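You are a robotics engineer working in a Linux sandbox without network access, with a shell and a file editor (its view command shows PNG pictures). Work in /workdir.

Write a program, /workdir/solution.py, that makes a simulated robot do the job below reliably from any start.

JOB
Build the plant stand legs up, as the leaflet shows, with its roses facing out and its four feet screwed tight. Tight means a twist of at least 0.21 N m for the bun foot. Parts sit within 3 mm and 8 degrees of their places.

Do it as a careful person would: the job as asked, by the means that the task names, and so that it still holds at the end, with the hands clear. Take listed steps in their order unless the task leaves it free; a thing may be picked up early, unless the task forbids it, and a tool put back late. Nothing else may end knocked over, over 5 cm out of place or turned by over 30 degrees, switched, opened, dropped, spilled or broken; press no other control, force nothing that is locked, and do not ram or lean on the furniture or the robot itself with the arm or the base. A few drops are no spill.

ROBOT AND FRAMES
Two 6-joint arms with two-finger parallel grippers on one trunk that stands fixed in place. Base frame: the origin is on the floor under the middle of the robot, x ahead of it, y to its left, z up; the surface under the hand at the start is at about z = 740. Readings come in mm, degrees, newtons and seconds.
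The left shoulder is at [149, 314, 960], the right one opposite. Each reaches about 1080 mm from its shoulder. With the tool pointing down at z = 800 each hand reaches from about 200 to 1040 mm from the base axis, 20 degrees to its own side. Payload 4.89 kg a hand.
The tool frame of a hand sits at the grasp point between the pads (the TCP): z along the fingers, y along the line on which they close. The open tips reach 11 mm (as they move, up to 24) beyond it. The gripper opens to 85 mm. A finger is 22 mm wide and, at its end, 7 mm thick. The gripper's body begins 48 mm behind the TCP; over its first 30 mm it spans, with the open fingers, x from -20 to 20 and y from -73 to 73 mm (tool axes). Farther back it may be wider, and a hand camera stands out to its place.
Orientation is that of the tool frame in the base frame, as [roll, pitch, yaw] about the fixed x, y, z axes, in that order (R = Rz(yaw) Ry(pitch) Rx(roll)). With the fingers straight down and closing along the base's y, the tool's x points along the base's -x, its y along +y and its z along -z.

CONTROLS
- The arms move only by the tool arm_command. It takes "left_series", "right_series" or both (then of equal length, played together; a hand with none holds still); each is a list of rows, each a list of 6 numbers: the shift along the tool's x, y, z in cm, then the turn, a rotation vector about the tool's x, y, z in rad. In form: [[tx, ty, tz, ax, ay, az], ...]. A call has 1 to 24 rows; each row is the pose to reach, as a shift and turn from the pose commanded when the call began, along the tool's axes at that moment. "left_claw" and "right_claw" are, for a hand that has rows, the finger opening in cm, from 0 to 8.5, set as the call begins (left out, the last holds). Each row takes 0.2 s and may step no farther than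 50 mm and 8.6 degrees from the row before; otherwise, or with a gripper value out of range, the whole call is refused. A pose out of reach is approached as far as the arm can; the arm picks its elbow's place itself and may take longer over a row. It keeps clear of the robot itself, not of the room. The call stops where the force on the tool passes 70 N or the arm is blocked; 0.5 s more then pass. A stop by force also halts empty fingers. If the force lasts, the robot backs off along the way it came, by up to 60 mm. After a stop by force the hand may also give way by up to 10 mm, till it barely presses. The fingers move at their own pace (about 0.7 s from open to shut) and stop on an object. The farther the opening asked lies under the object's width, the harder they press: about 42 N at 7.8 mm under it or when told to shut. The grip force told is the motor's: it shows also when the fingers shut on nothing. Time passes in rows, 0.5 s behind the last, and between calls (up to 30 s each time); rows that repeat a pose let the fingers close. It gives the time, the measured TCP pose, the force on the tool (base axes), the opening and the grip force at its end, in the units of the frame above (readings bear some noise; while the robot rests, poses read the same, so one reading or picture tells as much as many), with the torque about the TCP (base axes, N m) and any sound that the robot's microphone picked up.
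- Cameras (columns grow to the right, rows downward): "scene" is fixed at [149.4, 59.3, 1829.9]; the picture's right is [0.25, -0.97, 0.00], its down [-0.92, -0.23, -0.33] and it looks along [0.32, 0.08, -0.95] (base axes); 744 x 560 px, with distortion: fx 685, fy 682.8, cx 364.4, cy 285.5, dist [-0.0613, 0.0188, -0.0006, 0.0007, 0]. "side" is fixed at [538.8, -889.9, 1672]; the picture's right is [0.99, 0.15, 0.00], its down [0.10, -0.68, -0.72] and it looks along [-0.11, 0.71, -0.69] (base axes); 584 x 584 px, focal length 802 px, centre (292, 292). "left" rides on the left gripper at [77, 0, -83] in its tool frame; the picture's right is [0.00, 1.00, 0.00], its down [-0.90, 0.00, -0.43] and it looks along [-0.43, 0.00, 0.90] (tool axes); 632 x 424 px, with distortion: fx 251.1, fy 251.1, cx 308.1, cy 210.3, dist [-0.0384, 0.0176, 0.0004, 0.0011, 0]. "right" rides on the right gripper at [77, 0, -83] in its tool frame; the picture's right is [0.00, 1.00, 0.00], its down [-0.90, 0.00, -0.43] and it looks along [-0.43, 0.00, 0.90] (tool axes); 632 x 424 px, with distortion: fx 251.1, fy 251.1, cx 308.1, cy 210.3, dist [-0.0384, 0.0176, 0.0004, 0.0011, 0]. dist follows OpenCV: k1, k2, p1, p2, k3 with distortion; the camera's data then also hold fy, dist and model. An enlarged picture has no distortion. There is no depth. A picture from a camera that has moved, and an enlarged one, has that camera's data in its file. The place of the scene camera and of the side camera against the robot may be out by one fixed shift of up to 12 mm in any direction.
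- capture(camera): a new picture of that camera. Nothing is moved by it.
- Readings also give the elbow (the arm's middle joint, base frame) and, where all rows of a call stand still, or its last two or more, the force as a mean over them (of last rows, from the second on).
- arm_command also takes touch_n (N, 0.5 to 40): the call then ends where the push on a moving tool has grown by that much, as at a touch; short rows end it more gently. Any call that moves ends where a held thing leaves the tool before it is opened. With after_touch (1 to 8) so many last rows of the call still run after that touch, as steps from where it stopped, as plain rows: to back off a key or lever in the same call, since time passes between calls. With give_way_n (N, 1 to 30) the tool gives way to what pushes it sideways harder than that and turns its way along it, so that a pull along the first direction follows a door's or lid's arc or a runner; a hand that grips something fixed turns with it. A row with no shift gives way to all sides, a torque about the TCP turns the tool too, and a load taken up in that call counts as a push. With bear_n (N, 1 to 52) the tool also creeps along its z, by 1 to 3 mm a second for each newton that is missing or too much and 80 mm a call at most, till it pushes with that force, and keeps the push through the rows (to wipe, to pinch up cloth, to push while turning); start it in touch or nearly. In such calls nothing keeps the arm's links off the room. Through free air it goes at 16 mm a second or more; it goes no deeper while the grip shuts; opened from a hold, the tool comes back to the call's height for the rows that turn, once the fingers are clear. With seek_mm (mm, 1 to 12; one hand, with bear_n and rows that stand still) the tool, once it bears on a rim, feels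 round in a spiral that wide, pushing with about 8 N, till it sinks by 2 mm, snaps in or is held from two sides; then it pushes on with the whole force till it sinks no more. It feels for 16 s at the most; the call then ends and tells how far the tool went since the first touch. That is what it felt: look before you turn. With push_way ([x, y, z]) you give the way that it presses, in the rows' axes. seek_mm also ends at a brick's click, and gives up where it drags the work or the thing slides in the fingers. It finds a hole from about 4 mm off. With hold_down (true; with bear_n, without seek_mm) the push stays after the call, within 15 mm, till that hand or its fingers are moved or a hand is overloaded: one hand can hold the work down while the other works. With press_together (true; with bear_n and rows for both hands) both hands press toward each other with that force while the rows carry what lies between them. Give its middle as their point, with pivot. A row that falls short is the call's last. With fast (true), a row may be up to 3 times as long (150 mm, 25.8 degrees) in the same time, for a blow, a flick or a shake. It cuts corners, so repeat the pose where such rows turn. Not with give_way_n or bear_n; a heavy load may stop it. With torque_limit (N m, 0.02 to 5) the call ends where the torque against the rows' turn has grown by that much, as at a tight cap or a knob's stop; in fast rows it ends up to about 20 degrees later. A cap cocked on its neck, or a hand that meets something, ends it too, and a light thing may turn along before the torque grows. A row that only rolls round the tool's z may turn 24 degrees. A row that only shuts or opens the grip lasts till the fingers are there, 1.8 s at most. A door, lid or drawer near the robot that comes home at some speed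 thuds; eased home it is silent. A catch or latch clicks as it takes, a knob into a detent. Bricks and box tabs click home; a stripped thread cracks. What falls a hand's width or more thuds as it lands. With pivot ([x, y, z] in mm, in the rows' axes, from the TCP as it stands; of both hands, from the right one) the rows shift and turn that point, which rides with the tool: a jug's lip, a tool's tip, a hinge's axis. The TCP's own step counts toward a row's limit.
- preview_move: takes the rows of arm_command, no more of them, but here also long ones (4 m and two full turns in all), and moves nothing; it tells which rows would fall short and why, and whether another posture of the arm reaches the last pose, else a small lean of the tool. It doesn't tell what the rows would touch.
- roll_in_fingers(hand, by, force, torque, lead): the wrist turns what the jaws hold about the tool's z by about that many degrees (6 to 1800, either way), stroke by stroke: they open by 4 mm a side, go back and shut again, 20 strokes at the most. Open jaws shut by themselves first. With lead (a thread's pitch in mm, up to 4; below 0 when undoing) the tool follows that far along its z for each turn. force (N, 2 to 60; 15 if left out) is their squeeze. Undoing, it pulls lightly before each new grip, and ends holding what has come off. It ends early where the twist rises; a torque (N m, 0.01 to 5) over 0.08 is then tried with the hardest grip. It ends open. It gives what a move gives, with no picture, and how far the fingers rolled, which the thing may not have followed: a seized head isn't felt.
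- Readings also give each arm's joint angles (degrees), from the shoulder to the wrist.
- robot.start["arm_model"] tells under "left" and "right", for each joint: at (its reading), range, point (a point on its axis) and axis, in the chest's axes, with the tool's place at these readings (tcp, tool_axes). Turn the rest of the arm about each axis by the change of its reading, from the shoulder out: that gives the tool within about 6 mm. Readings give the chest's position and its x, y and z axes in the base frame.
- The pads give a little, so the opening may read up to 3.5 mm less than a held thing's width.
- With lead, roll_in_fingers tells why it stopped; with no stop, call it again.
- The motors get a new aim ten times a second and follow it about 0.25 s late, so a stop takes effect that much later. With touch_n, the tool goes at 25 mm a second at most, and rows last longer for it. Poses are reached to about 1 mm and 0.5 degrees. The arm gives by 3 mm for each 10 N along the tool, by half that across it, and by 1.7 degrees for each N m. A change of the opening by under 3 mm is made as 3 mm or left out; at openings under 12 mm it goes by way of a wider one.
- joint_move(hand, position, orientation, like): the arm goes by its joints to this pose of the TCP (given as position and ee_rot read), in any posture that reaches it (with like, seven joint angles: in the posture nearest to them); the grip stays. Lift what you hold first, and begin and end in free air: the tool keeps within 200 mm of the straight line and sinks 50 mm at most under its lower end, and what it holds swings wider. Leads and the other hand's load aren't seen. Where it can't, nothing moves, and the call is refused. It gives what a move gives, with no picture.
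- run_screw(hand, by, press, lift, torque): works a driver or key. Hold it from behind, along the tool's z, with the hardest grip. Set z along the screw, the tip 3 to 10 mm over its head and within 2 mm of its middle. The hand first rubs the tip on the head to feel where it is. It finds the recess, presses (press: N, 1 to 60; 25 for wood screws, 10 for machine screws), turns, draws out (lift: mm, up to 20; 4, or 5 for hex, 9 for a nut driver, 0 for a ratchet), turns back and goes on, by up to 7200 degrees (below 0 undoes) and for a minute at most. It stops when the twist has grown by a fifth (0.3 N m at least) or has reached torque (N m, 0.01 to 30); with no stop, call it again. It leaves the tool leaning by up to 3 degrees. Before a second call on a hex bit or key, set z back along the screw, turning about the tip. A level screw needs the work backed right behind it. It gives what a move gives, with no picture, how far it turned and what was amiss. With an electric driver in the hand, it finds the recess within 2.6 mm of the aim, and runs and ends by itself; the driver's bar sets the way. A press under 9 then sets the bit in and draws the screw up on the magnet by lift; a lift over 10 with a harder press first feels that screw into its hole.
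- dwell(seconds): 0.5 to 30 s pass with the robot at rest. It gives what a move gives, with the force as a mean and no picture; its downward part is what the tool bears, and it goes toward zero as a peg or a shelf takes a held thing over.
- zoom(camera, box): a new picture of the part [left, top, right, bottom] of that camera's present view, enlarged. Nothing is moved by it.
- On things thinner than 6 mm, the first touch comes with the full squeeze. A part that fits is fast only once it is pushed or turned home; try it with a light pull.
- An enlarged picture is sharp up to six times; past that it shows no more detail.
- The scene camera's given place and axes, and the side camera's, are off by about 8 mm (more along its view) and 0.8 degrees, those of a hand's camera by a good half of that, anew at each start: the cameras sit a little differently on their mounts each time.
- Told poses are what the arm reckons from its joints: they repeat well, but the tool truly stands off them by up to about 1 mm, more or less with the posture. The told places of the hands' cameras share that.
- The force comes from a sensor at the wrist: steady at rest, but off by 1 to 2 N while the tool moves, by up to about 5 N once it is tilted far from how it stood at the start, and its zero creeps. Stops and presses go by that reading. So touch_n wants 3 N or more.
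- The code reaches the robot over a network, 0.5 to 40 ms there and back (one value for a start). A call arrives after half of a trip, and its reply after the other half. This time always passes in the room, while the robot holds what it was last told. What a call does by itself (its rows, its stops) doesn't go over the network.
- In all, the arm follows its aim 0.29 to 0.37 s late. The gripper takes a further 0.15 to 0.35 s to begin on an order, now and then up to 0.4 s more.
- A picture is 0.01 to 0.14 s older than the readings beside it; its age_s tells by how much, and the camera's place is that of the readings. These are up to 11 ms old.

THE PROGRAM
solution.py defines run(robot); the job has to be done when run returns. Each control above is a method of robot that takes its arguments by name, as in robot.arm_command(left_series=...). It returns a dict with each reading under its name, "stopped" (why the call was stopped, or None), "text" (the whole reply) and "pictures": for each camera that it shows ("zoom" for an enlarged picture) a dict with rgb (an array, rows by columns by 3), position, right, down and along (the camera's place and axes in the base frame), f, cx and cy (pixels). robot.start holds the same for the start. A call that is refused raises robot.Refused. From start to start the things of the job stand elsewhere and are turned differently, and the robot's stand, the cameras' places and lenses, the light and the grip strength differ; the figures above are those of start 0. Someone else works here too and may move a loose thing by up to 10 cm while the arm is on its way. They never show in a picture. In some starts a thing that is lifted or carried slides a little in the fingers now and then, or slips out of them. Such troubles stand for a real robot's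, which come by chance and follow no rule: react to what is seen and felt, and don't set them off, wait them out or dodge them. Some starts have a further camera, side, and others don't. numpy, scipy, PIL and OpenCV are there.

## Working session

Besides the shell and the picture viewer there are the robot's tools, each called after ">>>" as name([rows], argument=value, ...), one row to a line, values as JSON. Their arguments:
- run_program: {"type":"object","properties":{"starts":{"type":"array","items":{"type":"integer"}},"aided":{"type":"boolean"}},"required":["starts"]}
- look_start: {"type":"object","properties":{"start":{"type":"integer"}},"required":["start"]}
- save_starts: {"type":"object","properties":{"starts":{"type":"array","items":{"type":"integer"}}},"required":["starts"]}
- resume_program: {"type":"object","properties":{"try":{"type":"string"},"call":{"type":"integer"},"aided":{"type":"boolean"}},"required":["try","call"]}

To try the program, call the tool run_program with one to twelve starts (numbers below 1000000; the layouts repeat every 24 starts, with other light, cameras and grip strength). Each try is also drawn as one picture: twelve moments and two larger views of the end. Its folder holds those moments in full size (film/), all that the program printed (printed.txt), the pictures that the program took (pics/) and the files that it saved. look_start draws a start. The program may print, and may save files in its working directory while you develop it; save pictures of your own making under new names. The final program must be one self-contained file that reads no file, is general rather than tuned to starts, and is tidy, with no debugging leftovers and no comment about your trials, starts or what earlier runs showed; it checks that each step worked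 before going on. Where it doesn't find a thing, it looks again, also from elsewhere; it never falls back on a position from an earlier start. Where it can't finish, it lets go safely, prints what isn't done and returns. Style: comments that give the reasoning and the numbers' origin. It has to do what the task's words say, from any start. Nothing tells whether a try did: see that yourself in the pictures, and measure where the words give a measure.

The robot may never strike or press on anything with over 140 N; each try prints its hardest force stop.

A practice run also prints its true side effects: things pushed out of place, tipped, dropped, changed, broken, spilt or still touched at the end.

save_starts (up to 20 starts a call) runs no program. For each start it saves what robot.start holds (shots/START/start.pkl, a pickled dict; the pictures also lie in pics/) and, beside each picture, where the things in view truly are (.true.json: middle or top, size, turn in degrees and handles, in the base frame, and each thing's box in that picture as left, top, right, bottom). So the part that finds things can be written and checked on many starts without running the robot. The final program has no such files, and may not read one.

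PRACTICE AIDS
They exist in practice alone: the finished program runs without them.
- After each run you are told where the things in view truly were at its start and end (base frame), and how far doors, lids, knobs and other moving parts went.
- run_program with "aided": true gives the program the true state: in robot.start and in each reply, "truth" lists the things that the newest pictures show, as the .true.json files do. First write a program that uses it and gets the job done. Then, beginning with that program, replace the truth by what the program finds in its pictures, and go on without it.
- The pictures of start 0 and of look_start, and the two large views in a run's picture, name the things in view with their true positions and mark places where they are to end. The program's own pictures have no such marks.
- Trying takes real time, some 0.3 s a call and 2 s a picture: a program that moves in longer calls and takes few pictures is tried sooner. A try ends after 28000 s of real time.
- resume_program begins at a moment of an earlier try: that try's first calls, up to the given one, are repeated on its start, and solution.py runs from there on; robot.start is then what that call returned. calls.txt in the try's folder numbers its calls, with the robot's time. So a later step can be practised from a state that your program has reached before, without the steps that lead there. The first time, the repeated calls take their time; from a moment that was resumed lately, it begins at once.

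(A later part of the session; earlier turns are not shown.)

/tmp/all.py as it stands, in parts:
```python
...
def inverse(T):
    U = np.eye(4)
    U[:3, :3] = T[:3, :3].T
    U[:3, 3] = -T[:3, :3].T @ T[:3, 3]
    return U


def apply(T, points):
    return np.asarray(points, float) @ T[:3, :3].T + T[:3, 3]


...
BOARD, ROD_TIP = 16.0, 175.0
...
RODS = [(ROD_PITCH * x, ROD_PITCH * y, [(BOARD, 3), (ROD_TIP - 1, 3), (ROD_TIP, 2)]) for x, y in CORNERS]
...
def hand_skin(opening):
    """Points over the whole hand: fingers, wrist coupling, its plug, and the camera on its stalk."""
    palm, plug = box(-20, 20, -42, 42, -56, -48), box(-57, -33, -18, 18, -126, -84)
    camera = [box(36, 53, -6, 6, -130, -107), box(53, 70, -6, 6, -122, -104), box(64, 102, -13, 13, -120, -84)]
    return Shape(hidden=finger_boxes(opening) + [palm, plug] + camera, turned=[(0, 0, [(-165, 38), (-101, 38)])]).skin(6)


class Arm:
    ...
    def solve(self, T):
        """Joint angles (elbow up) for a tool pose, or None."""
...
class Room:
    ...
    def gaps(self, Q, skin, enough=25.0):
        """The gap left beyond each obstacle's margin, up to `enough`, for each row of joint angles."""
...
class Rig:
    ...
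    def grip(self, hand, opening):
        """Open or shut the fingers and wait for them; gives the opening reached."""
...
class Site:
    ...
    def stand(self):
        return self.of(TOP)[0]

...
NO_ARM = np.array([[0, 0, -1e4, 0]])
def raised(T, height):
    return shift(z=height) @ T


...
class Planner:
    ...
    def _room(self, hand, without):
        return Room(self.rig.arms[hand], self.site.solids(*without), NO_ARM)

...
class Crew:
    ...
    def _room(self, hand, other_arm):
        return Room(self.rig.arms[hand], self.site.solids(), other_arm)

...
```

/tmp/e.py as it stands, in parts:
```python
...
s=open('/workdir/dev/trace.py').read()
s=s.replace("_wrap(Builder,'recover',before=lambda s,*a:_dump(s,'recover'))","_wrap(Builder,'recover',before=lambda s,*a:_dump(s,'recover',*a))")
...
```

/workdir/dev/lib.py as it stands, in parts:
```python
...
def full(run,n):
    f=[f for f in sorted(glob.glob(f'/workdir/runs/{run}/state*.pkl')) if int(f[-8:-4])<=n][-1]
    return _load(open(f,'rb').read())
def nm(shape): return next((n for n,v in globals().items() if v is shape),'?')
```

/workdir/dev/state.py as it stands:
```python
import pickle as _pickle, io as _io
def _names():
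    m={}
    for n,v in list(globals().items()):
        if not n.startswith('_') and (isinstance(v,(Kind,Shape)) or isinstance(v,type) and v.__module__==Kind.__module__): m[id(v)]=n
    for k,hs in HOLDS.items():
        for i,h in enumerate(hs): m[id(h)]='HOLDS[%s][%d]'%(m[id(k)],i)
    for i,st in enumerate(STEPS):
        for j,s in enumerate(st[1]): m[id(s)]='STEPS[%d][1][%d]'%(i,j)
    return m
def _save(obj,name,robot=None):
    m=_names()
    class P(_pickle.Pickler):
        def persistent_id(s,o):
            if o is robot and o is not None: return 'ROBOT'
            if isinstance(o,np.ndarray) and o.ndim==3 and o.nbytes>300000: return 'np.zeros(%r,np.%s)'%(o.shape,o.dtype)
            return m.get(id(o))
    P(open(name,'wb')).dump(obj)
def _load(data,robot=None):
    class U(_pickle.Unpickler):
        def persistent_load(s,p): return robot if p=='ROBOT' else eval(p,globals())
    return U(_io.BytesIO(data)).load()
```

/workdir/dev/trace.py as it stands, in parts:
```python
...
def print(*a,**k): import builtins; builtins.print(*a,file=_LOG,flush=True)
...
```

View /workdir/pics/m.png

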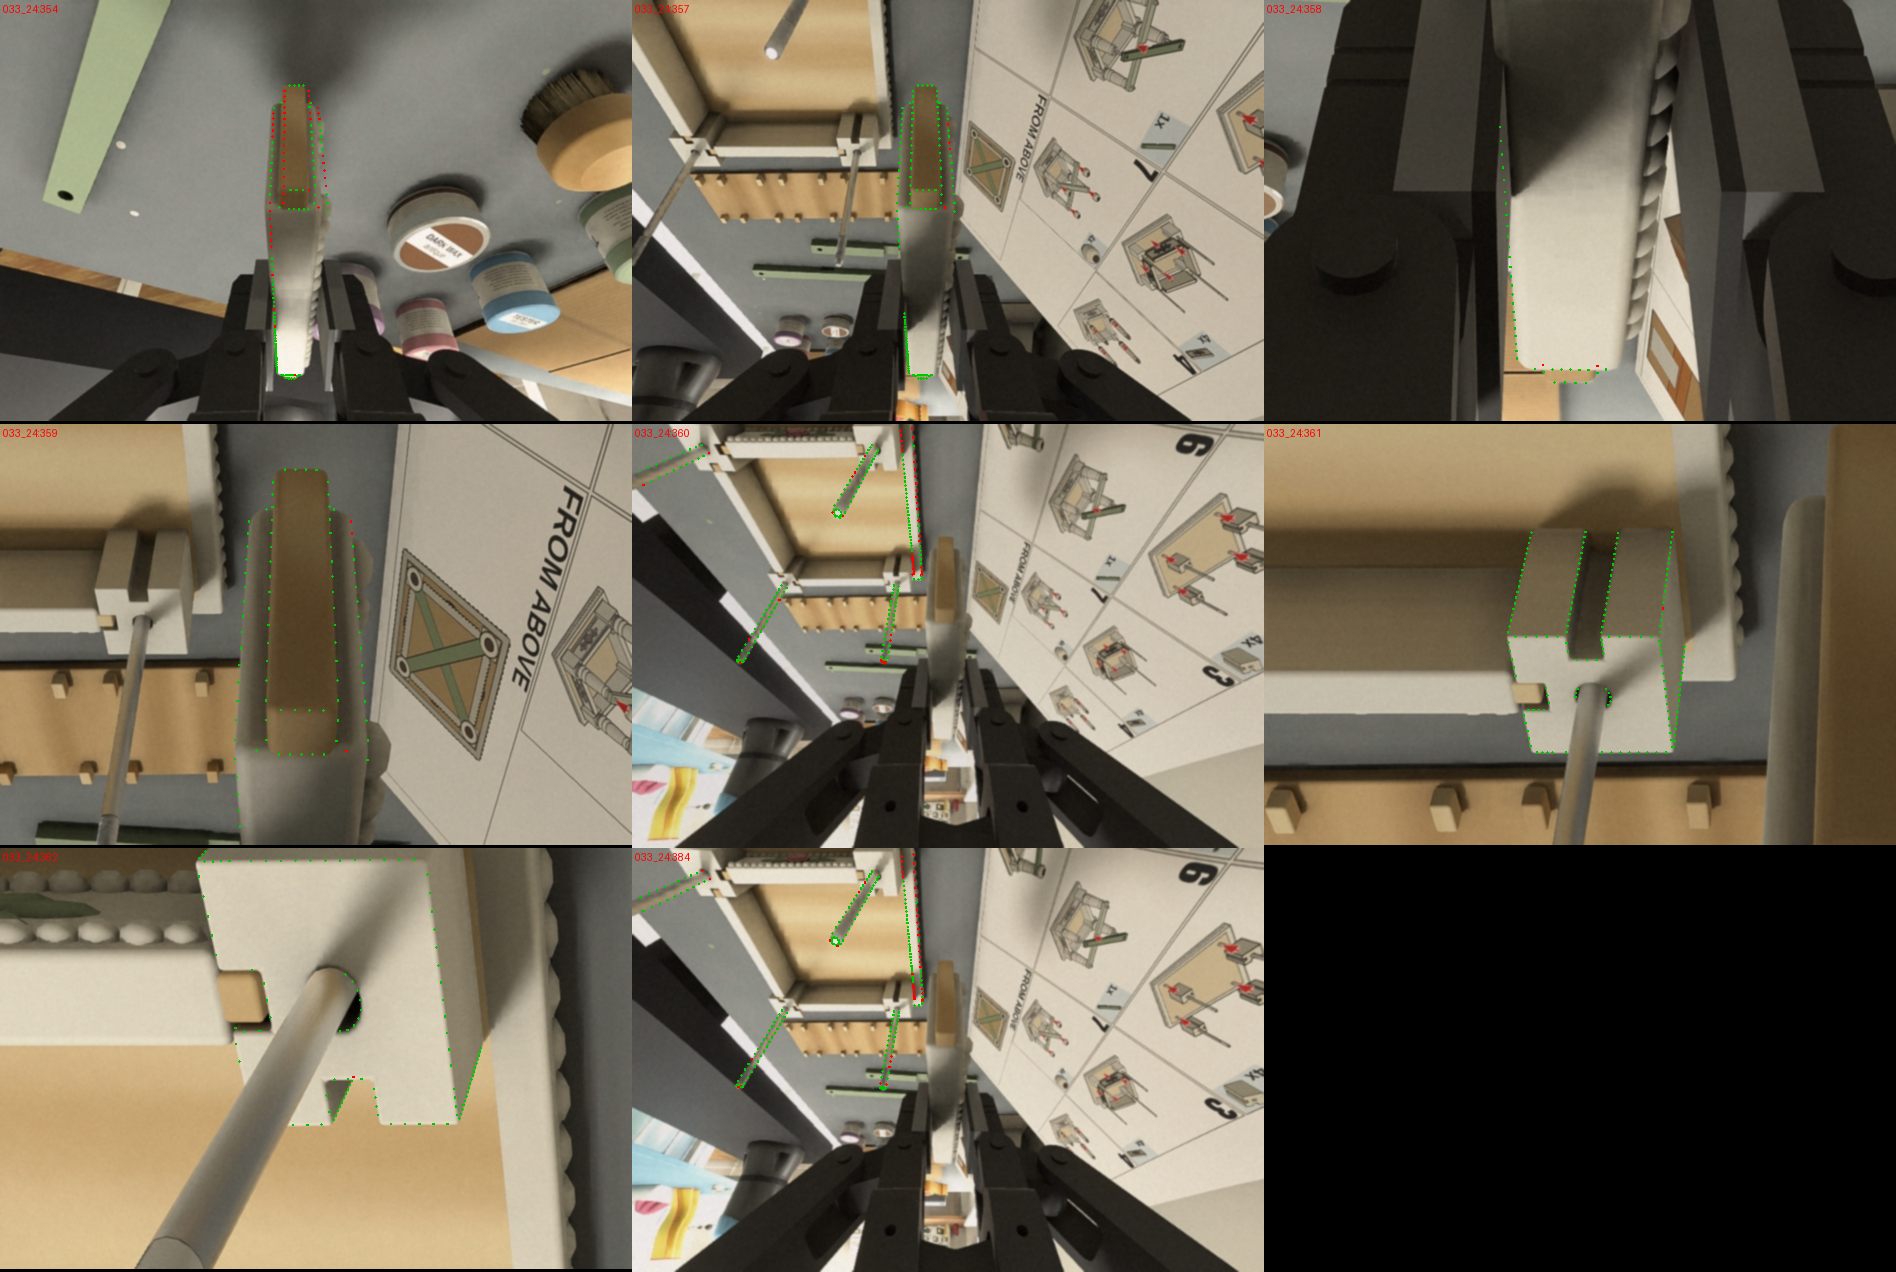

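```bash
cd /workdir; cat > /tmp/a24.py <<'EOF'
import sys; sys.path.insert(0,'/workdir/dev')
from lib import *
b,n,then=full('033_start24',360); print(n,then[0]); grip,seat=then[1:]; site=b.site; hand=grip.hand; load=site.loads[hand]
print('early',grip.early,grip.cost)
for h in (42,35,28,21):
    tool=raised(grip.tool,h); room=b._room(hand,NO_ARM); q=room.arm.solve(tool)
    tips=apply(inverse(tool)@site.stand.pose,[(x,y,ROD_TIP) for x,y,_ in RODS])
    g=room.gaps(q[None],hand_skin(16),25.)[0]
    print(h,tips.round(1).tolist(),[(nm(s[0]),round(x,1)) for s,x in zip(room.solids,g) if x<25],g[-2:],q.round())
EOF
python3 /tmp/a24.py; ls runs/033_start24/film
```

```text
355 put_on
early 14.0 6.2314335520568775
42 [[-102.6, -0.1, -34.5], [27.9, -0.1, -95.4], [27.9, -144.1, -95.4], [-102.6, -144.1, -34.5]] [('STAND', np.float64(4.6))] [25. 25.] [  1.  13. 129. 143.  65. -90.]
35 [[-105.5, -0.1, -40.9], [25.0, -0.1, -101.7], [25.0, -144.1, -101.7], [-105.5, -144.1, -40.9]] [('STAND', np.float64(1.9)), ('LEG', np.float64(23.0))] [25. 25.] [  1.  14. 130. 144.  65. -90.]
28 [[-108.5, -0.0, -47.2], [22.0, -0.0, -108.1], [22.0, -144.0, -108.1], [-108.5, -144.0, -47.2]] [('STAND', np.float64(0.9)), ('LEG', np.float64(17.2))] [25. 25.] [  1.  15. 130. 146.  65. -90.]
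21 [[-111.5, -0.0, -53.6], [19.0, -0.0, -114.4], [19.0, -144.0, -114.4], [-111.5, -144.0, -53.6]] [('STAND', np.float64(0.9)), ('LEG', np.float64(12.3))] [25. 25.] [  1.  16. 130. 147.  65. -90.]
00_0s.png
01_37s.png
02_133s.png
03_192s.png
04_272s.png
05_381s.png
06_591s.png
07_809s.png
08_1007s.png
09_1177s.png
10_1448s.png
11_1625s.png
```

```bash
cd /workdir; wc -l src/*; cat src/40_arm*
```

```text
    17 src/00_head.py
    81 src/10_geom.py
   145 src/20_shapes.py
    75 src/25_parts.py
   265 src/30_vision.py
   228 src/40_arm.py
   182 src/50_rig.py
    92 src/60_bench.py
   419 src/65_survey.py
   152 src/70_site.py
   381 src/75_plan.py
   204 src/80_crew.py
   166 src/85_work.py
   350 src/90_build.py
  2757 total

# ---------------------------------------------------------------- the arms and their room

HANDS = ("left", "right")
# The beam that carries the arms, and the mast behind it.
TRUNK = Shape(hidden=[box(-140, 165, -555, 555, 700, 800), box(-160, 60, -110, 110, 800, 2000)])
# A part that tips in the fingers turns about the patch where the pads' ends press on it.
PADS = shift(z=17)


def tip_reach(opening):
    """How far the fingertips lie beyond the TCP: each finger swings on a 57 mm link."""
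    return np.sqrt(57.0 ** 2 - (opening / 2 - 5) ** 2) - 32.3


def finger_boxes(opening):
    """Both fingers with their links, and the palm, in the tool frame; measured with the other hand's camera."""
    h, tip = opening / 2, tip_reach(opening)
    elbow = 64.5 + 0.13 * opening
    finger = [box(-11, 11, h, h + 7.5, tip - 38, tip), box(-9, 9, h, h + 14, tip - 45, tip - 6.5),
              box(-15, 15, h + 2, h + 34, tip - 62, tip - 44), box(-19.5, 19.5, h / 2 + 4, h + 12, -90, tip - 52),
              box(-15, 15, h + 15, (h + 34 + elbow) / 2, -80, tip - 58), box(-15, 15, 40, elbow, -98, tip - 76)]
    return finger + [np.sort(b * [1, -1, 1], 0) for b in finger] + [box(-20, 20, -42, 42, -105, -56), box(-3, 3, -42, 42, -56, -48)]


@functools.cache
def hand_skin(opening):
    """Points over the whole hand: fingers, wrist coupling, its plug, and the camera on its stalk."""
    palm, plug = box(-20, 20, -42, 42, -56, -48), box(-57, -33, -18, 18, -126, -84)
    camera = [box(36, 53, -6, 6, -130, -107), box(53, 70, -6, 6, -122, -104), box(64, 102, -13, 13, -120, -84)]
    return Shape(hidden=finger_boxes(opening) + [palm, plug] + camera, turned=[(0, 0, [(-165, 38), (-101, 38)])]).skin(6)


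class Arm:
    """A six-joint arm whose right one mirrors the left; lengths come from the robot's own arm model."""

    def __init__(self, hand, start):
        model = start["arm_model"][hand]
        self.mirror = np.array([1.0, 1.0 if hand == "left" else -1.0, 1.0])
        points = np.array(model["point"]) * self.mirror
        self.base = points[0] + np.array(start["chest position"]) * self.mirror
        sideways = np.array(model["axis"][1]) * self.mirror
        sideways *= -np.sign(sideways @ (points[1] - points[0]))
        self.offsets = (points - points[0]) @ sideways
        flat = points - np.outer(self.offsets, sideways)
        self.upper, self.fore = norm(flat[3] - flat[1]), norm(flat[4] - flat[3])
        self.wrist = abs((points[6] - points[5]) @ (np.array(model["axis"][5]) * self.mirror))
        self.tool = abs((np.array(model["tcp"]) - model["point"][5]) @ np.array(model["axis"][6]))
        self.shoulder = self.base * self.mirror
        # No fingertip gets farther from the shoulder than this.
        self.reach = np.hypot(self.upper + self.fore + np.hypot(self.wrist, self.tool), self.offsets[5]) + 30
        # Stay off the joints' ends, the stretched elbow and the wrist's two singular angles.
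        self.limits = np.delete(np.array(model["range"]), 2, 0) + [6, -6]
        self.limits[2, 0], self.limits[4] = 10, (20, 160)

    def solve(self, T):
        """Joint angles (elbow up) for a tool pose, or None."""
        x, z, tcp = T[:3, 0] * self.mirror, T[:3, 2] * self.mirror, T[:3, 3] * self.mirror
        centre = tcp - self.tool * z - self.base
        radius = np.hypot(*centre[:2])
        if radius < 1.4 * abs(self.offsets[5]):
            return None
        swing = np.arctan2(centre[1], centre[0]) - np.arcsin(self.offsets[5] / radius)
        ahead, side = np.array([[np.cos(swing), np.sin(swing), 0], [-np.sin(swing), np.cos(swing), 0]])
        pitch = np.arctan2(-z @ ahead, -z[2])
        link = np.cos(pitch) * ahead - [0, 0, np.sin(pitch)]
        end = centre - self.wrist * link
        r, h = end @ ahead, end[2]
        cos = (r * r + h * h - self.upper ** 2 - self.fore ** 2) / (2 * self.upper * self.fore)
        if abs(cos) > 1:
            return None
        bend = np.arccos(cos)
        lift = np.arctan2(r, h) - np.arctan2(self.fore * np.sin(bend), self.upper + self.fore * cos)
        roll = np.arctan2(np.cross(link, x) @ z, -link @ x)
        q = np.degrees([-swing, lift, bend, lift + bend - pitch, np.arccos(np.clip(-z @ side, -1, 1)), roll])
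        return q if np.all((q >= self.limits[:, 0]) & (q <= self.limits[:, 1])) else None

    def play(self, Q):
        """How far the joints are from their limits, at the least."""
        return np.minimum(Q - self.limits[:, 0], self.limits[:, 1] - Q).min()

    def place(self, Q):
        """Tool poses for rows of joint angles, and balls (x, y, z, radius) that cover the links."""
        swing, lift, bend, dip, fold, roll = np.radians(np.atleast_2d(Q)).T[:, :, None]
        up = np.array([0, 0, 1.0])
        ahead = np.cos(swing) * [1, 0, 0] - np.sin(swing) * [0, 1, 0]
        side = np.cross(up, ahead)
        elbow = self.base + self.upper * (np.sin(lift) * ahead + np.cos(lift) * up)
        end = elbow + self.fore * (np.sin(lift + bend) * ahead + np.cos(lift + bend) * up)
        pitch = lift + bend - dip
        link = np.cos(pitch) * ahead - np.sin(pitch) * up
        z = -np.sin(fold) * (np.sin(pitch) * ahead + np.cos(pitch) * up) - np.cos(fold) * side
        x = -np.cos(roll) * link + np.sin(roll) * np.cross(z, link)
        knee = end + self.offsets[5] * side
        centre = knee + self.wrist * link
        tcp = centre + self.tool * z
        outer, inner = self.offsets[1] * side, self.offsets[3] * side
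        base = self.base + 0 * side
        # Tubes and joint housings from the shoulder out, the radii 3 mm up for the dips between balls; then the hand.
        # Touched against a wall, the forearm proves as thick as its elbow all along, and 12 mm longer than it looks.
        links = [(base - 130 * up, base + 15 * up, 66, 3), (base, base + 1.15 * outer, 66, 3),
                 (base + outer, elbow + outer, 62, 12), (elbow + 1.15 * outer, elbow + inner, 66, 4),
                 (elbow + inner, end + inner + 12 * unit(end - elbow), 61, 15), (end + inner + 25 * side, knee, 43, 7),
                 (knee - 25 * link, centre, 43, 6), (centre - 25 * z, centre + 80 * z, 42, 6),
                 (tcp - 130 * z, tcp - 20 * z, 62, 3), (tcp - 100 * z + 83 * x, tcp - 115 * z + 55 * x, 25, 2)]
        balls = []
        for a, b, radius, n in links:
            middles = (a[:, None] + np.linspace(0, 1, n)[:, None] * (b - a)[:, None]) * self.mirror
            balls.append(np.concatenate([middles, np.full(middles.shape[:2] + (1,), radius)], 2))
        T = np.tile(np.eye(4), (len(x), 1, 1))
        T[:, :3, 0], T[:, :3, 2], T[:, :3, 3] = x * self.mirror, z * self.mirror, tcp * self.mirror
        T[:, :3, 1] = np.cross(T[:, :3, 2], T[:, :3, 0])
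        return T, np.concatenate(balls, 1)


# Slices of the balls that Arm.place gives.
INNER_LINKS, MOVING_LINKS, HAND_BALLS = slice(0, 34), slice(6, 56), slice(56, 61)


def ball_gap(a, b):
    """Least gap between two sets of balls, for each row of the first."""
    return (norm(a[:, :, None, :3] - b[..., None, :, :3]) - a[:, :, None, 3] - b[..., None, :, 3]).min((1, 2))


class Room:
    """What one arm has to keep clear of: solids (shape, pose, margin) and the other arm's balls."""

    def __init__(self, arm, solids, other_arm):
        self.arm, self.other_arm = arm, other_arm
        self.solids = [(shape, inverse(T), margin) for shape, T, margin in solids]

    def gaps(self, Q, skin, enough=25.0):
        """The gap left beyond each obstacle's margin, up to `enough`, for each row of joint angles."""
        T, balls = self.arm.place(Q)
        links = balls[:, MOVING_LINKS]
        gaps = np.full((len(self.solids) + 2, len(T)), enough)
        gaps[-1] = ball_gap(balls[:, 6:], self.other_arm) - 30
        gaps[-2] = ball_gap(balls[:, HAND_BALLS], balls[:, INNER_LINKS])
        middle = np.array([15.0, 0.0, -70.0])
        spread = norm(skin - middle).max()
        middles = T[:, :3, :3] @ middle + T[:, :3, 3]
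        for gap, (shape, U, margin) in zip(gaps, self.solids):
            for points, radii, rows in self._near(shape, U, margin + enough, T, skin, middles, spread, links):
                np.minimum.at(gap, rows, shape.distance(points) - radii - margin)
        return np.minimum(gaps.T, enough)

    @staticmethod
    def _near(shape, U, reach, T, skin, middles, spread, links):
        """The points of hand and links that come near a solid, in its frame, with radii and rows."""
        def outside(points):
            return largest(np.abs(points - shape.middle) - (shape.bounds[1] - shape.middle))

        points = apply(U, links[..., :3])
        near = outside(points) < links[..., 3] + reach
        if near.any():
            yield points[near], links[..., 3][near], np.nonzero(near)[0]
        rows = np.flatnonzero(outside(apply(U, middles)) < spread + reach)
        if len(rows):
            local = U @ T[rows]
            points = skin @ local[:, :3, :3].transpose(0, 2, 1) + local[:, None, :3, 3]
            near = outside(points) < reach
            if near.any():
                yield points[near], 0.0, rows[np.nonzero(near)[0]]

    def gap_along(self, poses, skin, enough=8.0):
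        """Least gap at these tool poses; far below zero where the arm cannot take one of them."""
        Q = [self.arm.solve(T) for T in poses]
        if any(q is None for q in Q):
            return -1000.0
        return self.gaps(np.array(Q), skin, enough).min()

    def is_free(self, a, b, skin, margin):
        """Whether the straight way between two sets of joint angles keeps the margin."""
        n = int(np.abs(b - a) @ [12, 12, 9, 5, 4, 2] / 12) + 2
        Q = np.linspace(a, b, n)
        return all(np.all(self.gaps(Q[k::4], skin, 13.0) >= margin) for k in (2, 0, 1, 3) if k < n)

    def route(self, start, goal, skin, thorough=True):
        """Joint angles to pass through from start to goal, or None."""
        ends = np.array([start, goal])
        # Keep 12 mm in hand; where an end of the way is nearer to an obstacle, come no nearer than that.
        margin = np.minimum(12.0, self.gaps(ends, skin).min(0) - 0.5)
        if self.is_free(start, goal, skin, margin):
            return [start, goal]
        # Next simplest is up, across and down; near full stretch the arm has to draw in as it rises.
        tools = self.arm.place(ends)[0]
        inward = unit((self.arm.shoulder - tools[:, :3, 3]) * [1, 1, 0])
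        for rise, draw in itertools.product((0, 40, 80, 130, 190), (0, 70, 160)):
            top = tools[:, 2, 3].max() + rise
            raised = [self.arm.solve(shift(*draw * d + [0, 0, top - T[2, 3]]) @ T) for T, d in zip(tools, inward)]
            if all(q is not None for q in raised):
                way = [start, *raised, goal]
                if all(self.is_free(a, b, skin, margin) for a, b in zip(way, way[1:])):
                    return self._shorten(way, skin, margin)
        way = self._grow_trees(start, goal, skin, margin) if thorough else None
        return way and self._shorten(way, skin, margin)

    def _shorten(self, way, skin, margin):
        short, at = [way[0]], 0
        while at < len(way) - 1:
            at = next(k for k in range(len(way) - 1, at, -1) if k == at + 1 or self.is_free(way[at], way[k], skin, margin))
            short.append(way[at])
        return short

    def _grow_trees(self, start, goal, skin, margin):
        """Random trees from both ends, over postures in which the fingers still point downward."""
        random = np.random.default_rng(0)
        trees = [[[start]], [[goal]]]
        low, high = np.minimum(start, goal), np.maximum(start, goal)
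        slack = np.array([30, 35, 40, 50, 30, 60])
        low, high = np.maximum(low - slack, self.arm.limits[:, 0]), np.minimum(high + slack, self.arm.limits[:, 1])
        for k in range(600):
            aim = random.uniform(low, high)
            if abs(aim[1] + aim[2] - aim[3]) > 60:
                continue
            reached = []
            for tree, stride in ((trees[k % 2], 25), (trees[1 - k % 2], 400)):
                branch = min(tree, key=lambda b: norm(b[-1] - aim))
                aim = branch[-1] + (aim - branch[-1]) * min(1, stride / norm(aim - branch[-1]))
                if not self.is_free(branch[-1], aim, skin, margin):
                    break
                tree.append(branch + [aim])
                reached.append(tree[-1])
            if len(reached) == 2:
                first, second = reached[::-1] if k % 2 else reached
                return first + second[-2::-1]
        return None
```

```bash
cd /workdir; cat src/20_shapes*; cat src/25_parts*
```

```text
# ---------------------------------------------------------------- shapes

UP = np.array([0.0, 0.0, 1.0])


def box(x0, x1, y0, y1, z0, z1):
    return np.array([[x0, y0, z0], [x1, y1, z1]], float)


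def corners(bounds):
    return np.array(list(itertools.product(*np.transpose(bounds))))


def line_marks(a, b, facing, step):
    """Points, tangents and the surface's normal along a line drawn on a surface."""
    a, b = np.array(a, float), np.array(b, float)
    n = max(4, int(norm(b - a) / step))
    points = a + np.outer((np.arange(n) + 0.5) / n, b - a)
    return np.c_[points, np.tile(unit(b - a), (n, 1)), np.tile(facing, (n, 1))]


def ring_marks(x, y, z, radius, facing, n=20):
    t = np.arange(n) * 2 * np.pi / n
    c, s, o = np.cos(t), np.sin(t), np.zeros(n)
    return np.c_[x + radius * c, y + radius * s, o + z, -s, c, o, o, o, o + facing]


class Shape:
    """A union of boxes and of solids turned about z, with the lines that a camera sees on it.

    A turned solid is (x, y, profile), the profile a list of (z, radius) from the bottom up.
    `hidden` boxes block the view and the way, but their edges are too vague to be fitted.
    """

    def __init__(self, boxes=(), turned=(), marks=(), hidden=(), step=3.0, bevel=0.5):
        self.boxes = np.array(list(boxes) + list(hidden)).reshape(-1, 2, 3)
        self.turned = [(np.array([x, y]), np.array(profile, float)) for x, y, profile in turned]
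        self.marks = np.vstack(list(marks) + [np.zeros((0, 9))])
        self.bevel = bevel
        # Points whose convex hulls make up the shape.
        self.pieces = [corners(b) for b in self.boxes]
        self.pieces += [np.vstack([ring_marks(*xy, z, r, 1, 12)[:, :3] for z, r in profile]) for xy, profile in self.turned]
        self.hull = np.vstack(self.pieces)
        self.bounds = np.array([self.hull.min(0), self.hull.max(0)])
        self.middle = self.bounds.mean(0)
        self.radius = norm(self.bounds[1] - self.middle)
        self.creases = self._find_creases(boxes, step)
        self.flanks, self.rims, self.grooves = self._find_flanks(step), self._find_rims(step, 1), self._find_rims(step, -1)

    def distance(self, points):
        """Signed distance of points from the shape; measured radially on the turned solids."""
        out = np.full(points.shape[:-1], 1e6)
        for low, high in self.boxes:
            d = np.maximum(low - points, points - high)
            out = np.minimum(out, norm(np.maximum(d, 0)) + np.minimum(largest(d), 0))
        for xy, profile in self.turned:
            z = points[..., 2]
            dr = norm(points[..., :2] - xy) - np.interp(z, *profile.T)
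            dz = np.maximum(profile[0, 0] - z, z - profile[-1, 0])
            out = np.minimum(out, np.hypot(np.maximum(dr, 0), np.maximum(dz, 0)) + np.minimum(np.maximum(dr, dz), 0))
        return out

    def skin(self, step):
        """Points spread over the surface."""
        points = []
        for low, high in self.boxes:
            ticks = [np.linspace(a, b, int(np.ceil((b - a) / step)) + 1) for a, b in zip(low, high)]
            points.append(np.stack(np.meshgrid(*ticks), -1).reshape(-1, 3))
        for xy, profile in self.turned:
            for z in np.linspace(profile[0, 0], profile[-1, 0], int(np.ptp(profile[:, 0]) / step) + 2):
                r = np.interp(z, *profile.T)
                points.append(ring_marks(*xy, z, r, 1, int(2 * np.pi * r / step) + 3)[:, :3])
        points = np.vstack(points)
        return points[self.distance(points) > -0.5]

    def _find_creases(self, boxes, step):
        """Points on the boxes' edges that are outer edges of the union: point, tangent, both normals."""
        rows = [np.zeros((0, 12))]
        for b, axis, i, j in itertools.product(boxes, range(3), (0, 1), (0, 1)):
            u, v = (axis + 1) % 3, (axis + 2) % 3
            ends = np.zeros((2, 3))
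            ends[:, axis], ends[:, u], ends[:, v] = b[:, axis] + [0.7, -0.7], b[i, u], b[j, v]
            n1, n2 = np.eye(3)[u] * (2 * i - 1), np.eye(3)[v] * (2 * j - 1)
            line = line_marks(*ends, n1, step)
            free = [self.distance(line[:, :3] + 0.2 * (s * n1 + t * n2)) > 0 for s, t in ((1, 1), (1, -1), (-1, 1))]
            rows.append(np.c_[line, np.tile(n2, (len(line), 1))][np.all(free, 0)])
        rows = np.vstack(rows)
        return rows[np.sort(np.unique(np.round(rows[:, :3] / (0.3 * step)), axis=0, return_index=True)[1])]

    def _find_flanks(self, step):
        """Points along the turned profiles: axis x and y, z, radius, and the normal's r and z parts."""
        rows = [np.zeros((0, 6))]
        for xy, profile in self.turned:
            for a, b in zip(profile[:-1], profile[1:]):
                n = max(1, int(norm(b - a) / step))
                dz, dr = unit(b - a)
                points = a + np.outer((np.arange(n) + 0.5) / n, b - a)
                rows.append(np.c_[np.tile(xy, (n, 1)), points, np.tile([dz, -dr], (n, 1))])
        return np.vstack(rows)

    def _find_rims(self, step, sign):
        """Points round the outer (sign 1) or inner (-1) corners of the turned profiles: point, tangent, both normals."""
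        rows = [np.zeros((0, 12))]
        for xy, profile in self.turned:
            slopes = unit(np.diff(np.vstack([[profile[0, 0], 0], profile, [profile[-1, 0], 0]]), axis=0))
            for (z, r), below, above in zip(profile, slopes, slopes[1:]):
                if sign * (below[1] - above[1]) > 0:
                    ring = ring_marks(*xy, z, r, 1, int(2 * np.pi * r / step) + 6)
                    radial = np.cross(ring[:, 3:6], UP)
                    rows.append(np.c_[ring[:, :6], *(dz * radial - dr * UP for dz, dr in (below, above))])
        return np.vstack(rows)

    def lines(self, eye):
        """Points and tangents of the creases, outlines and marks that face an eye (in the shape's frame)."""
        marks = self.marks[np.sum(unit(eye - self.marks[:, :3]) * self.marks[:, 6:], 1) > 0.15]
        p, tangent, n1, n2 = np.split(self.creases, 4, 1)
        ray = unit(eye - p)
        f1, f2 = np.sum(ray * n1, 1, keepdims=True), np.sum(ray * n2, 1, keepdims=True)
        # A rounded edge shows at its middle when both faces are seen, else where the ray grazes it.
        out = np.where(f1 * f2 > 0, unit(n1 + n2), unit(np.abs(f2) * n1 + np.abs(f1) * n2))
        seen = np.maximum(f1, f2)[:, 0] > 0.05
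        found = [marks[:, :6], np.c_[p + self.bevel * (out - n1 - n2), tangent][seen]]
        p, tangent, n1, n2 = np.split(self.grooves, 4, 1)
        found.append(self.grooves[np.minimum(np.sum((eye - p) * n1, 1), np.sum((eye - p) * n2, 1)) > 0, :6])
        # On a turned solid the outline runs where the surface turns away from the eye.
        p, tangent, n1, n2 = np.split(self.rims, 4, 1)
        outline = [self.rims[np.sum((eye - p) * n1, 1) * np.sum((eye - p) * n2, 1) < 0, :6]]
        xy, z, r, nr, nz = self.flanks[:, :2], *self.flanks[:, 2:].T
        offset = eye[:2] - xy
        cos = (nr * r - nz * (eye[2] - z)) / np.maximum(nr * norm(offset), 1e-9)
        for sign in (1, -1):
            t = np.arctan2(offset[:, 1], offset[:, 0]) + sign * np.arccos(np.clip(cos, -1, 1))
            radial = np.c_[np.cos(t), np.sin(t)]
            p = np.c_[xy + r[:, None] * radial, z]
            outline.append(np.c_[p, unit(np.cross(np.c_[nr[:, None] * radial, nz], eye - p))][np.abs(cos) < 1])
        outline = np.vstack(outline)
        if not len(self.boxes):
            # A bead hardly shows against the same part's paint behind it.
            beyond = outline[:, None, :3] + unit(outline[:, None, :3] - eye) * np.arange(4, 90, 4.0)[:, None]
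            outline = outline[self.distance(beyond).min(1) > -0.4]
        found.append(outline)
        found = np.vstack(found)
        return found[:, :3], found[:, 3:]


# ---------------------------------------------------------------- the kit
# Sizes were measured in calibrated hand-camera pictures. Each frame has its origin in the middle of
# the underside, as the part stands in the finished piece.

ROD_PITCH = 72.0        # the rods stand this far from the top's middle, along both of its sides
BOARD, ROD_TIP = 16.0, 175.0
BLOCK_HEIGHT, APRON_HEIGHT, LEG_HEIGHT, RAIL_HEIGHT, FOOT_HEIGHT = 40.0, 39.0, 95.0, 12.0, 27.0
RAIL_HOLE = ROD_PITCH * 2 ** 0.5
CORNERS = [(-1, -1), (1, -1), (1, 1), (-1, 1)]

RODS = [(ROD_PITCH * x, ROD_PITCH * y, [(BOARD, 3), (ROD_TIP - 1, 3), (ROD_TIP, 2)]) for x, y in CORNERS]

STAND = Shape(
    boxes=[box(-100, 100, -100, 100, 0, BOARD)], turned=RODS,
    marks=[line_marks((90 * a[0], 90 * a[1], BOARD), (90 * b[0], 90 * b[1], BOARD), UP, 4)
           for a, b in zip(CORNERS, CORNERS[1:] + CORNERS[:1])]
    + [ring_marks(ROD_PITCH * x, ROD_PITCH * y, ROD_TIP, 2, 1, 10) for x, y in CORNERS],
    step=7, bevel=1.5)

# All of the stand but the bare pine of its face.
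STAND_RIM = Shape(turned=RODS, hidden=[
    np.sort(apply(turn("z", a), box(-100, 100, 90, 100, 0, BOARD)), 0) for a in (0, 90, 180, 270)])

TIPS = Shape(
    turned=[(ROD_PITCH * x, ROD_PITCH * y, [(ROD_TIP - 40, 3), (ROD_TIP - 1, 3), (ROD_TIP, 2)]) for x, y in CORNERS],
    marks=[ring_marks(ROD_PITCH * x, ROD_PITCH * y, ROD_TIP, 2, 1, 12) for x, y in CORNERS], step=1.5)

# The slots, 7.2 wide and 6 deep, open toward +x and +y.
BLOCK = Shape(
    boxes=[box(-16, 10, -16, 10, 0, 40), box(10, 16, -16, -3.6, 0, 40),
           box(-16, -3.6, 10, 16, 0, 40), box(3.6, 16, 3.6, 16, 0, 40)],
    marks=[ring_marks(0, 0, BLOCK_HEIGHT, 3.8, 1), ring_marks(0, 0, 0, 3.8, -1)], step=2)
SLOT_RIMS = Shape(hidden=BLOCK.boxes, marks=[
    line_marks((*a[::order], BLOCK_HEIGHT), (*b[::order], BLOCK_HEIGHT), UP, 0.8) for order in (1, -1)
    for a, b in (((10, -3), (10, 3)), ((11, -3.6), (15, -3.6)), ((11, 3.6), (15, 3.6)))])

# The rose and two rows of beads stand out on the side toward -y, where they blur the long edges.
APRON = Shape(
    boxes=[box(-55, 55, -6, 6, 0, APRON_HEIGHT), box(-60, 60, -3.1, 3.1, 0, APRON_HEIGHT)],
    hidden=[box(-53, 53, -8, -5, 0, 7), box(-53, 53, -8, -5, 32, APRON_HEIGHT), box(-30, 30, -10, -5, 11, 28)],
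    marks=[line_marks((x, -2.5, z), (x, 2.5, z), facing * UP, 1) for x in (-54.5, 54.5) for z, facing in ((APRON_HEIGHT, 1), (0, -1))],
    step=2.5, bevel=0.8)
APRON_BODY = Shape(hidden=APRON.boxes[:1])

LEG = Shape(
    turned=[(0, 0, [(0, 13.6), (1.3, 15), (5.5, 15), (7, 14), (9, 15), (11.8, 15.4), (14.6, 15), (17.3, 13.8), (20, 15),
                    (23, 15.4), (26, 14.8), (29, 13), (36, 14.3), (55, 13.3), (74, 11.7), (77, 10.8), (79.5, 12.4),
                    (82, 12.9), (84.5, 12.4), (87, 11), (93.7, 11), (95, 9.8)])],
    marks=[ring_marks(0, 0, LEG_HEIGHT, 3.9, 1), ring_marks(0, 0, 0, 3.9, -1)])

# The notch, half as deep as the rail, is on top.
RAIL = Shape(
    boxes=[box(-114, -10.3, -10, 10, 0, 12), box(10.3, 114, -10, 10, 0, 12), box(-10.3, 10.3, -10, 10, 0, 5.8)],
    marks=[ring_marks(side * RAIL_HOLE, 0, z, 3.8, facing)
           for side in (1, -1) for z, facing in ((RAIL_HEIGHT, 1), (0, -1))], step=4)

CROSS = Shape(boxes=[box(-114, 114, -10, 10, 0, 12), box(-10, 10, -114, 114, 0, 12)], step=4)

# The ring on top is the rim of the brown felt pad.
FOOT = Shape(
    turned=[(0, 0, [(0, 9.8), (3, 12.5), (8, 15.7), (17.5, 16.1), (21, 15.2), (24, 13.1), (26.5, 9.4)])],
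    marks=[ring_marks(0, 0, 26.5, 8.1, 1, 30), ring_marks(0, 0, 0, 3.5, -1)], step=2.5)

# The two holders that the kit comes on: a board with pegs for legs, a rack with stops for aprons.
PEG_BOARD = Shape(boxes=[box(-60, 60, -60, 60, 0, 9)], step=5,
                  hidden=[box(-3, 3, -3, 3, 9, 31) + [36 * x, 36 * y, 0] for x, y in CORNERS])
RACK = Shape(boxes=[box(-128.2, 128.2, -40, 40, 0, 6)], step=5,
             hidden=[box(-3, 3, -5, 5, 6, 16) + [x + 13 * side, 34 * y, 0] for x in (-105, -35, 35, 105) for side, y in CORNERS])

# An A3 sheet on a board; its frame has x along the lower edge and y up the sheet. It leans 30 degrees back.
LEAFLET = Shape(boxes=[box(-210.5, 210.5, 0, 301, -3, 0)], step=8)
LEAFLET_SLOPE = 60.0
EASEL = Shape(hidden=[box(-210.5, 210.5, 0, 301, -170, 0)])
```

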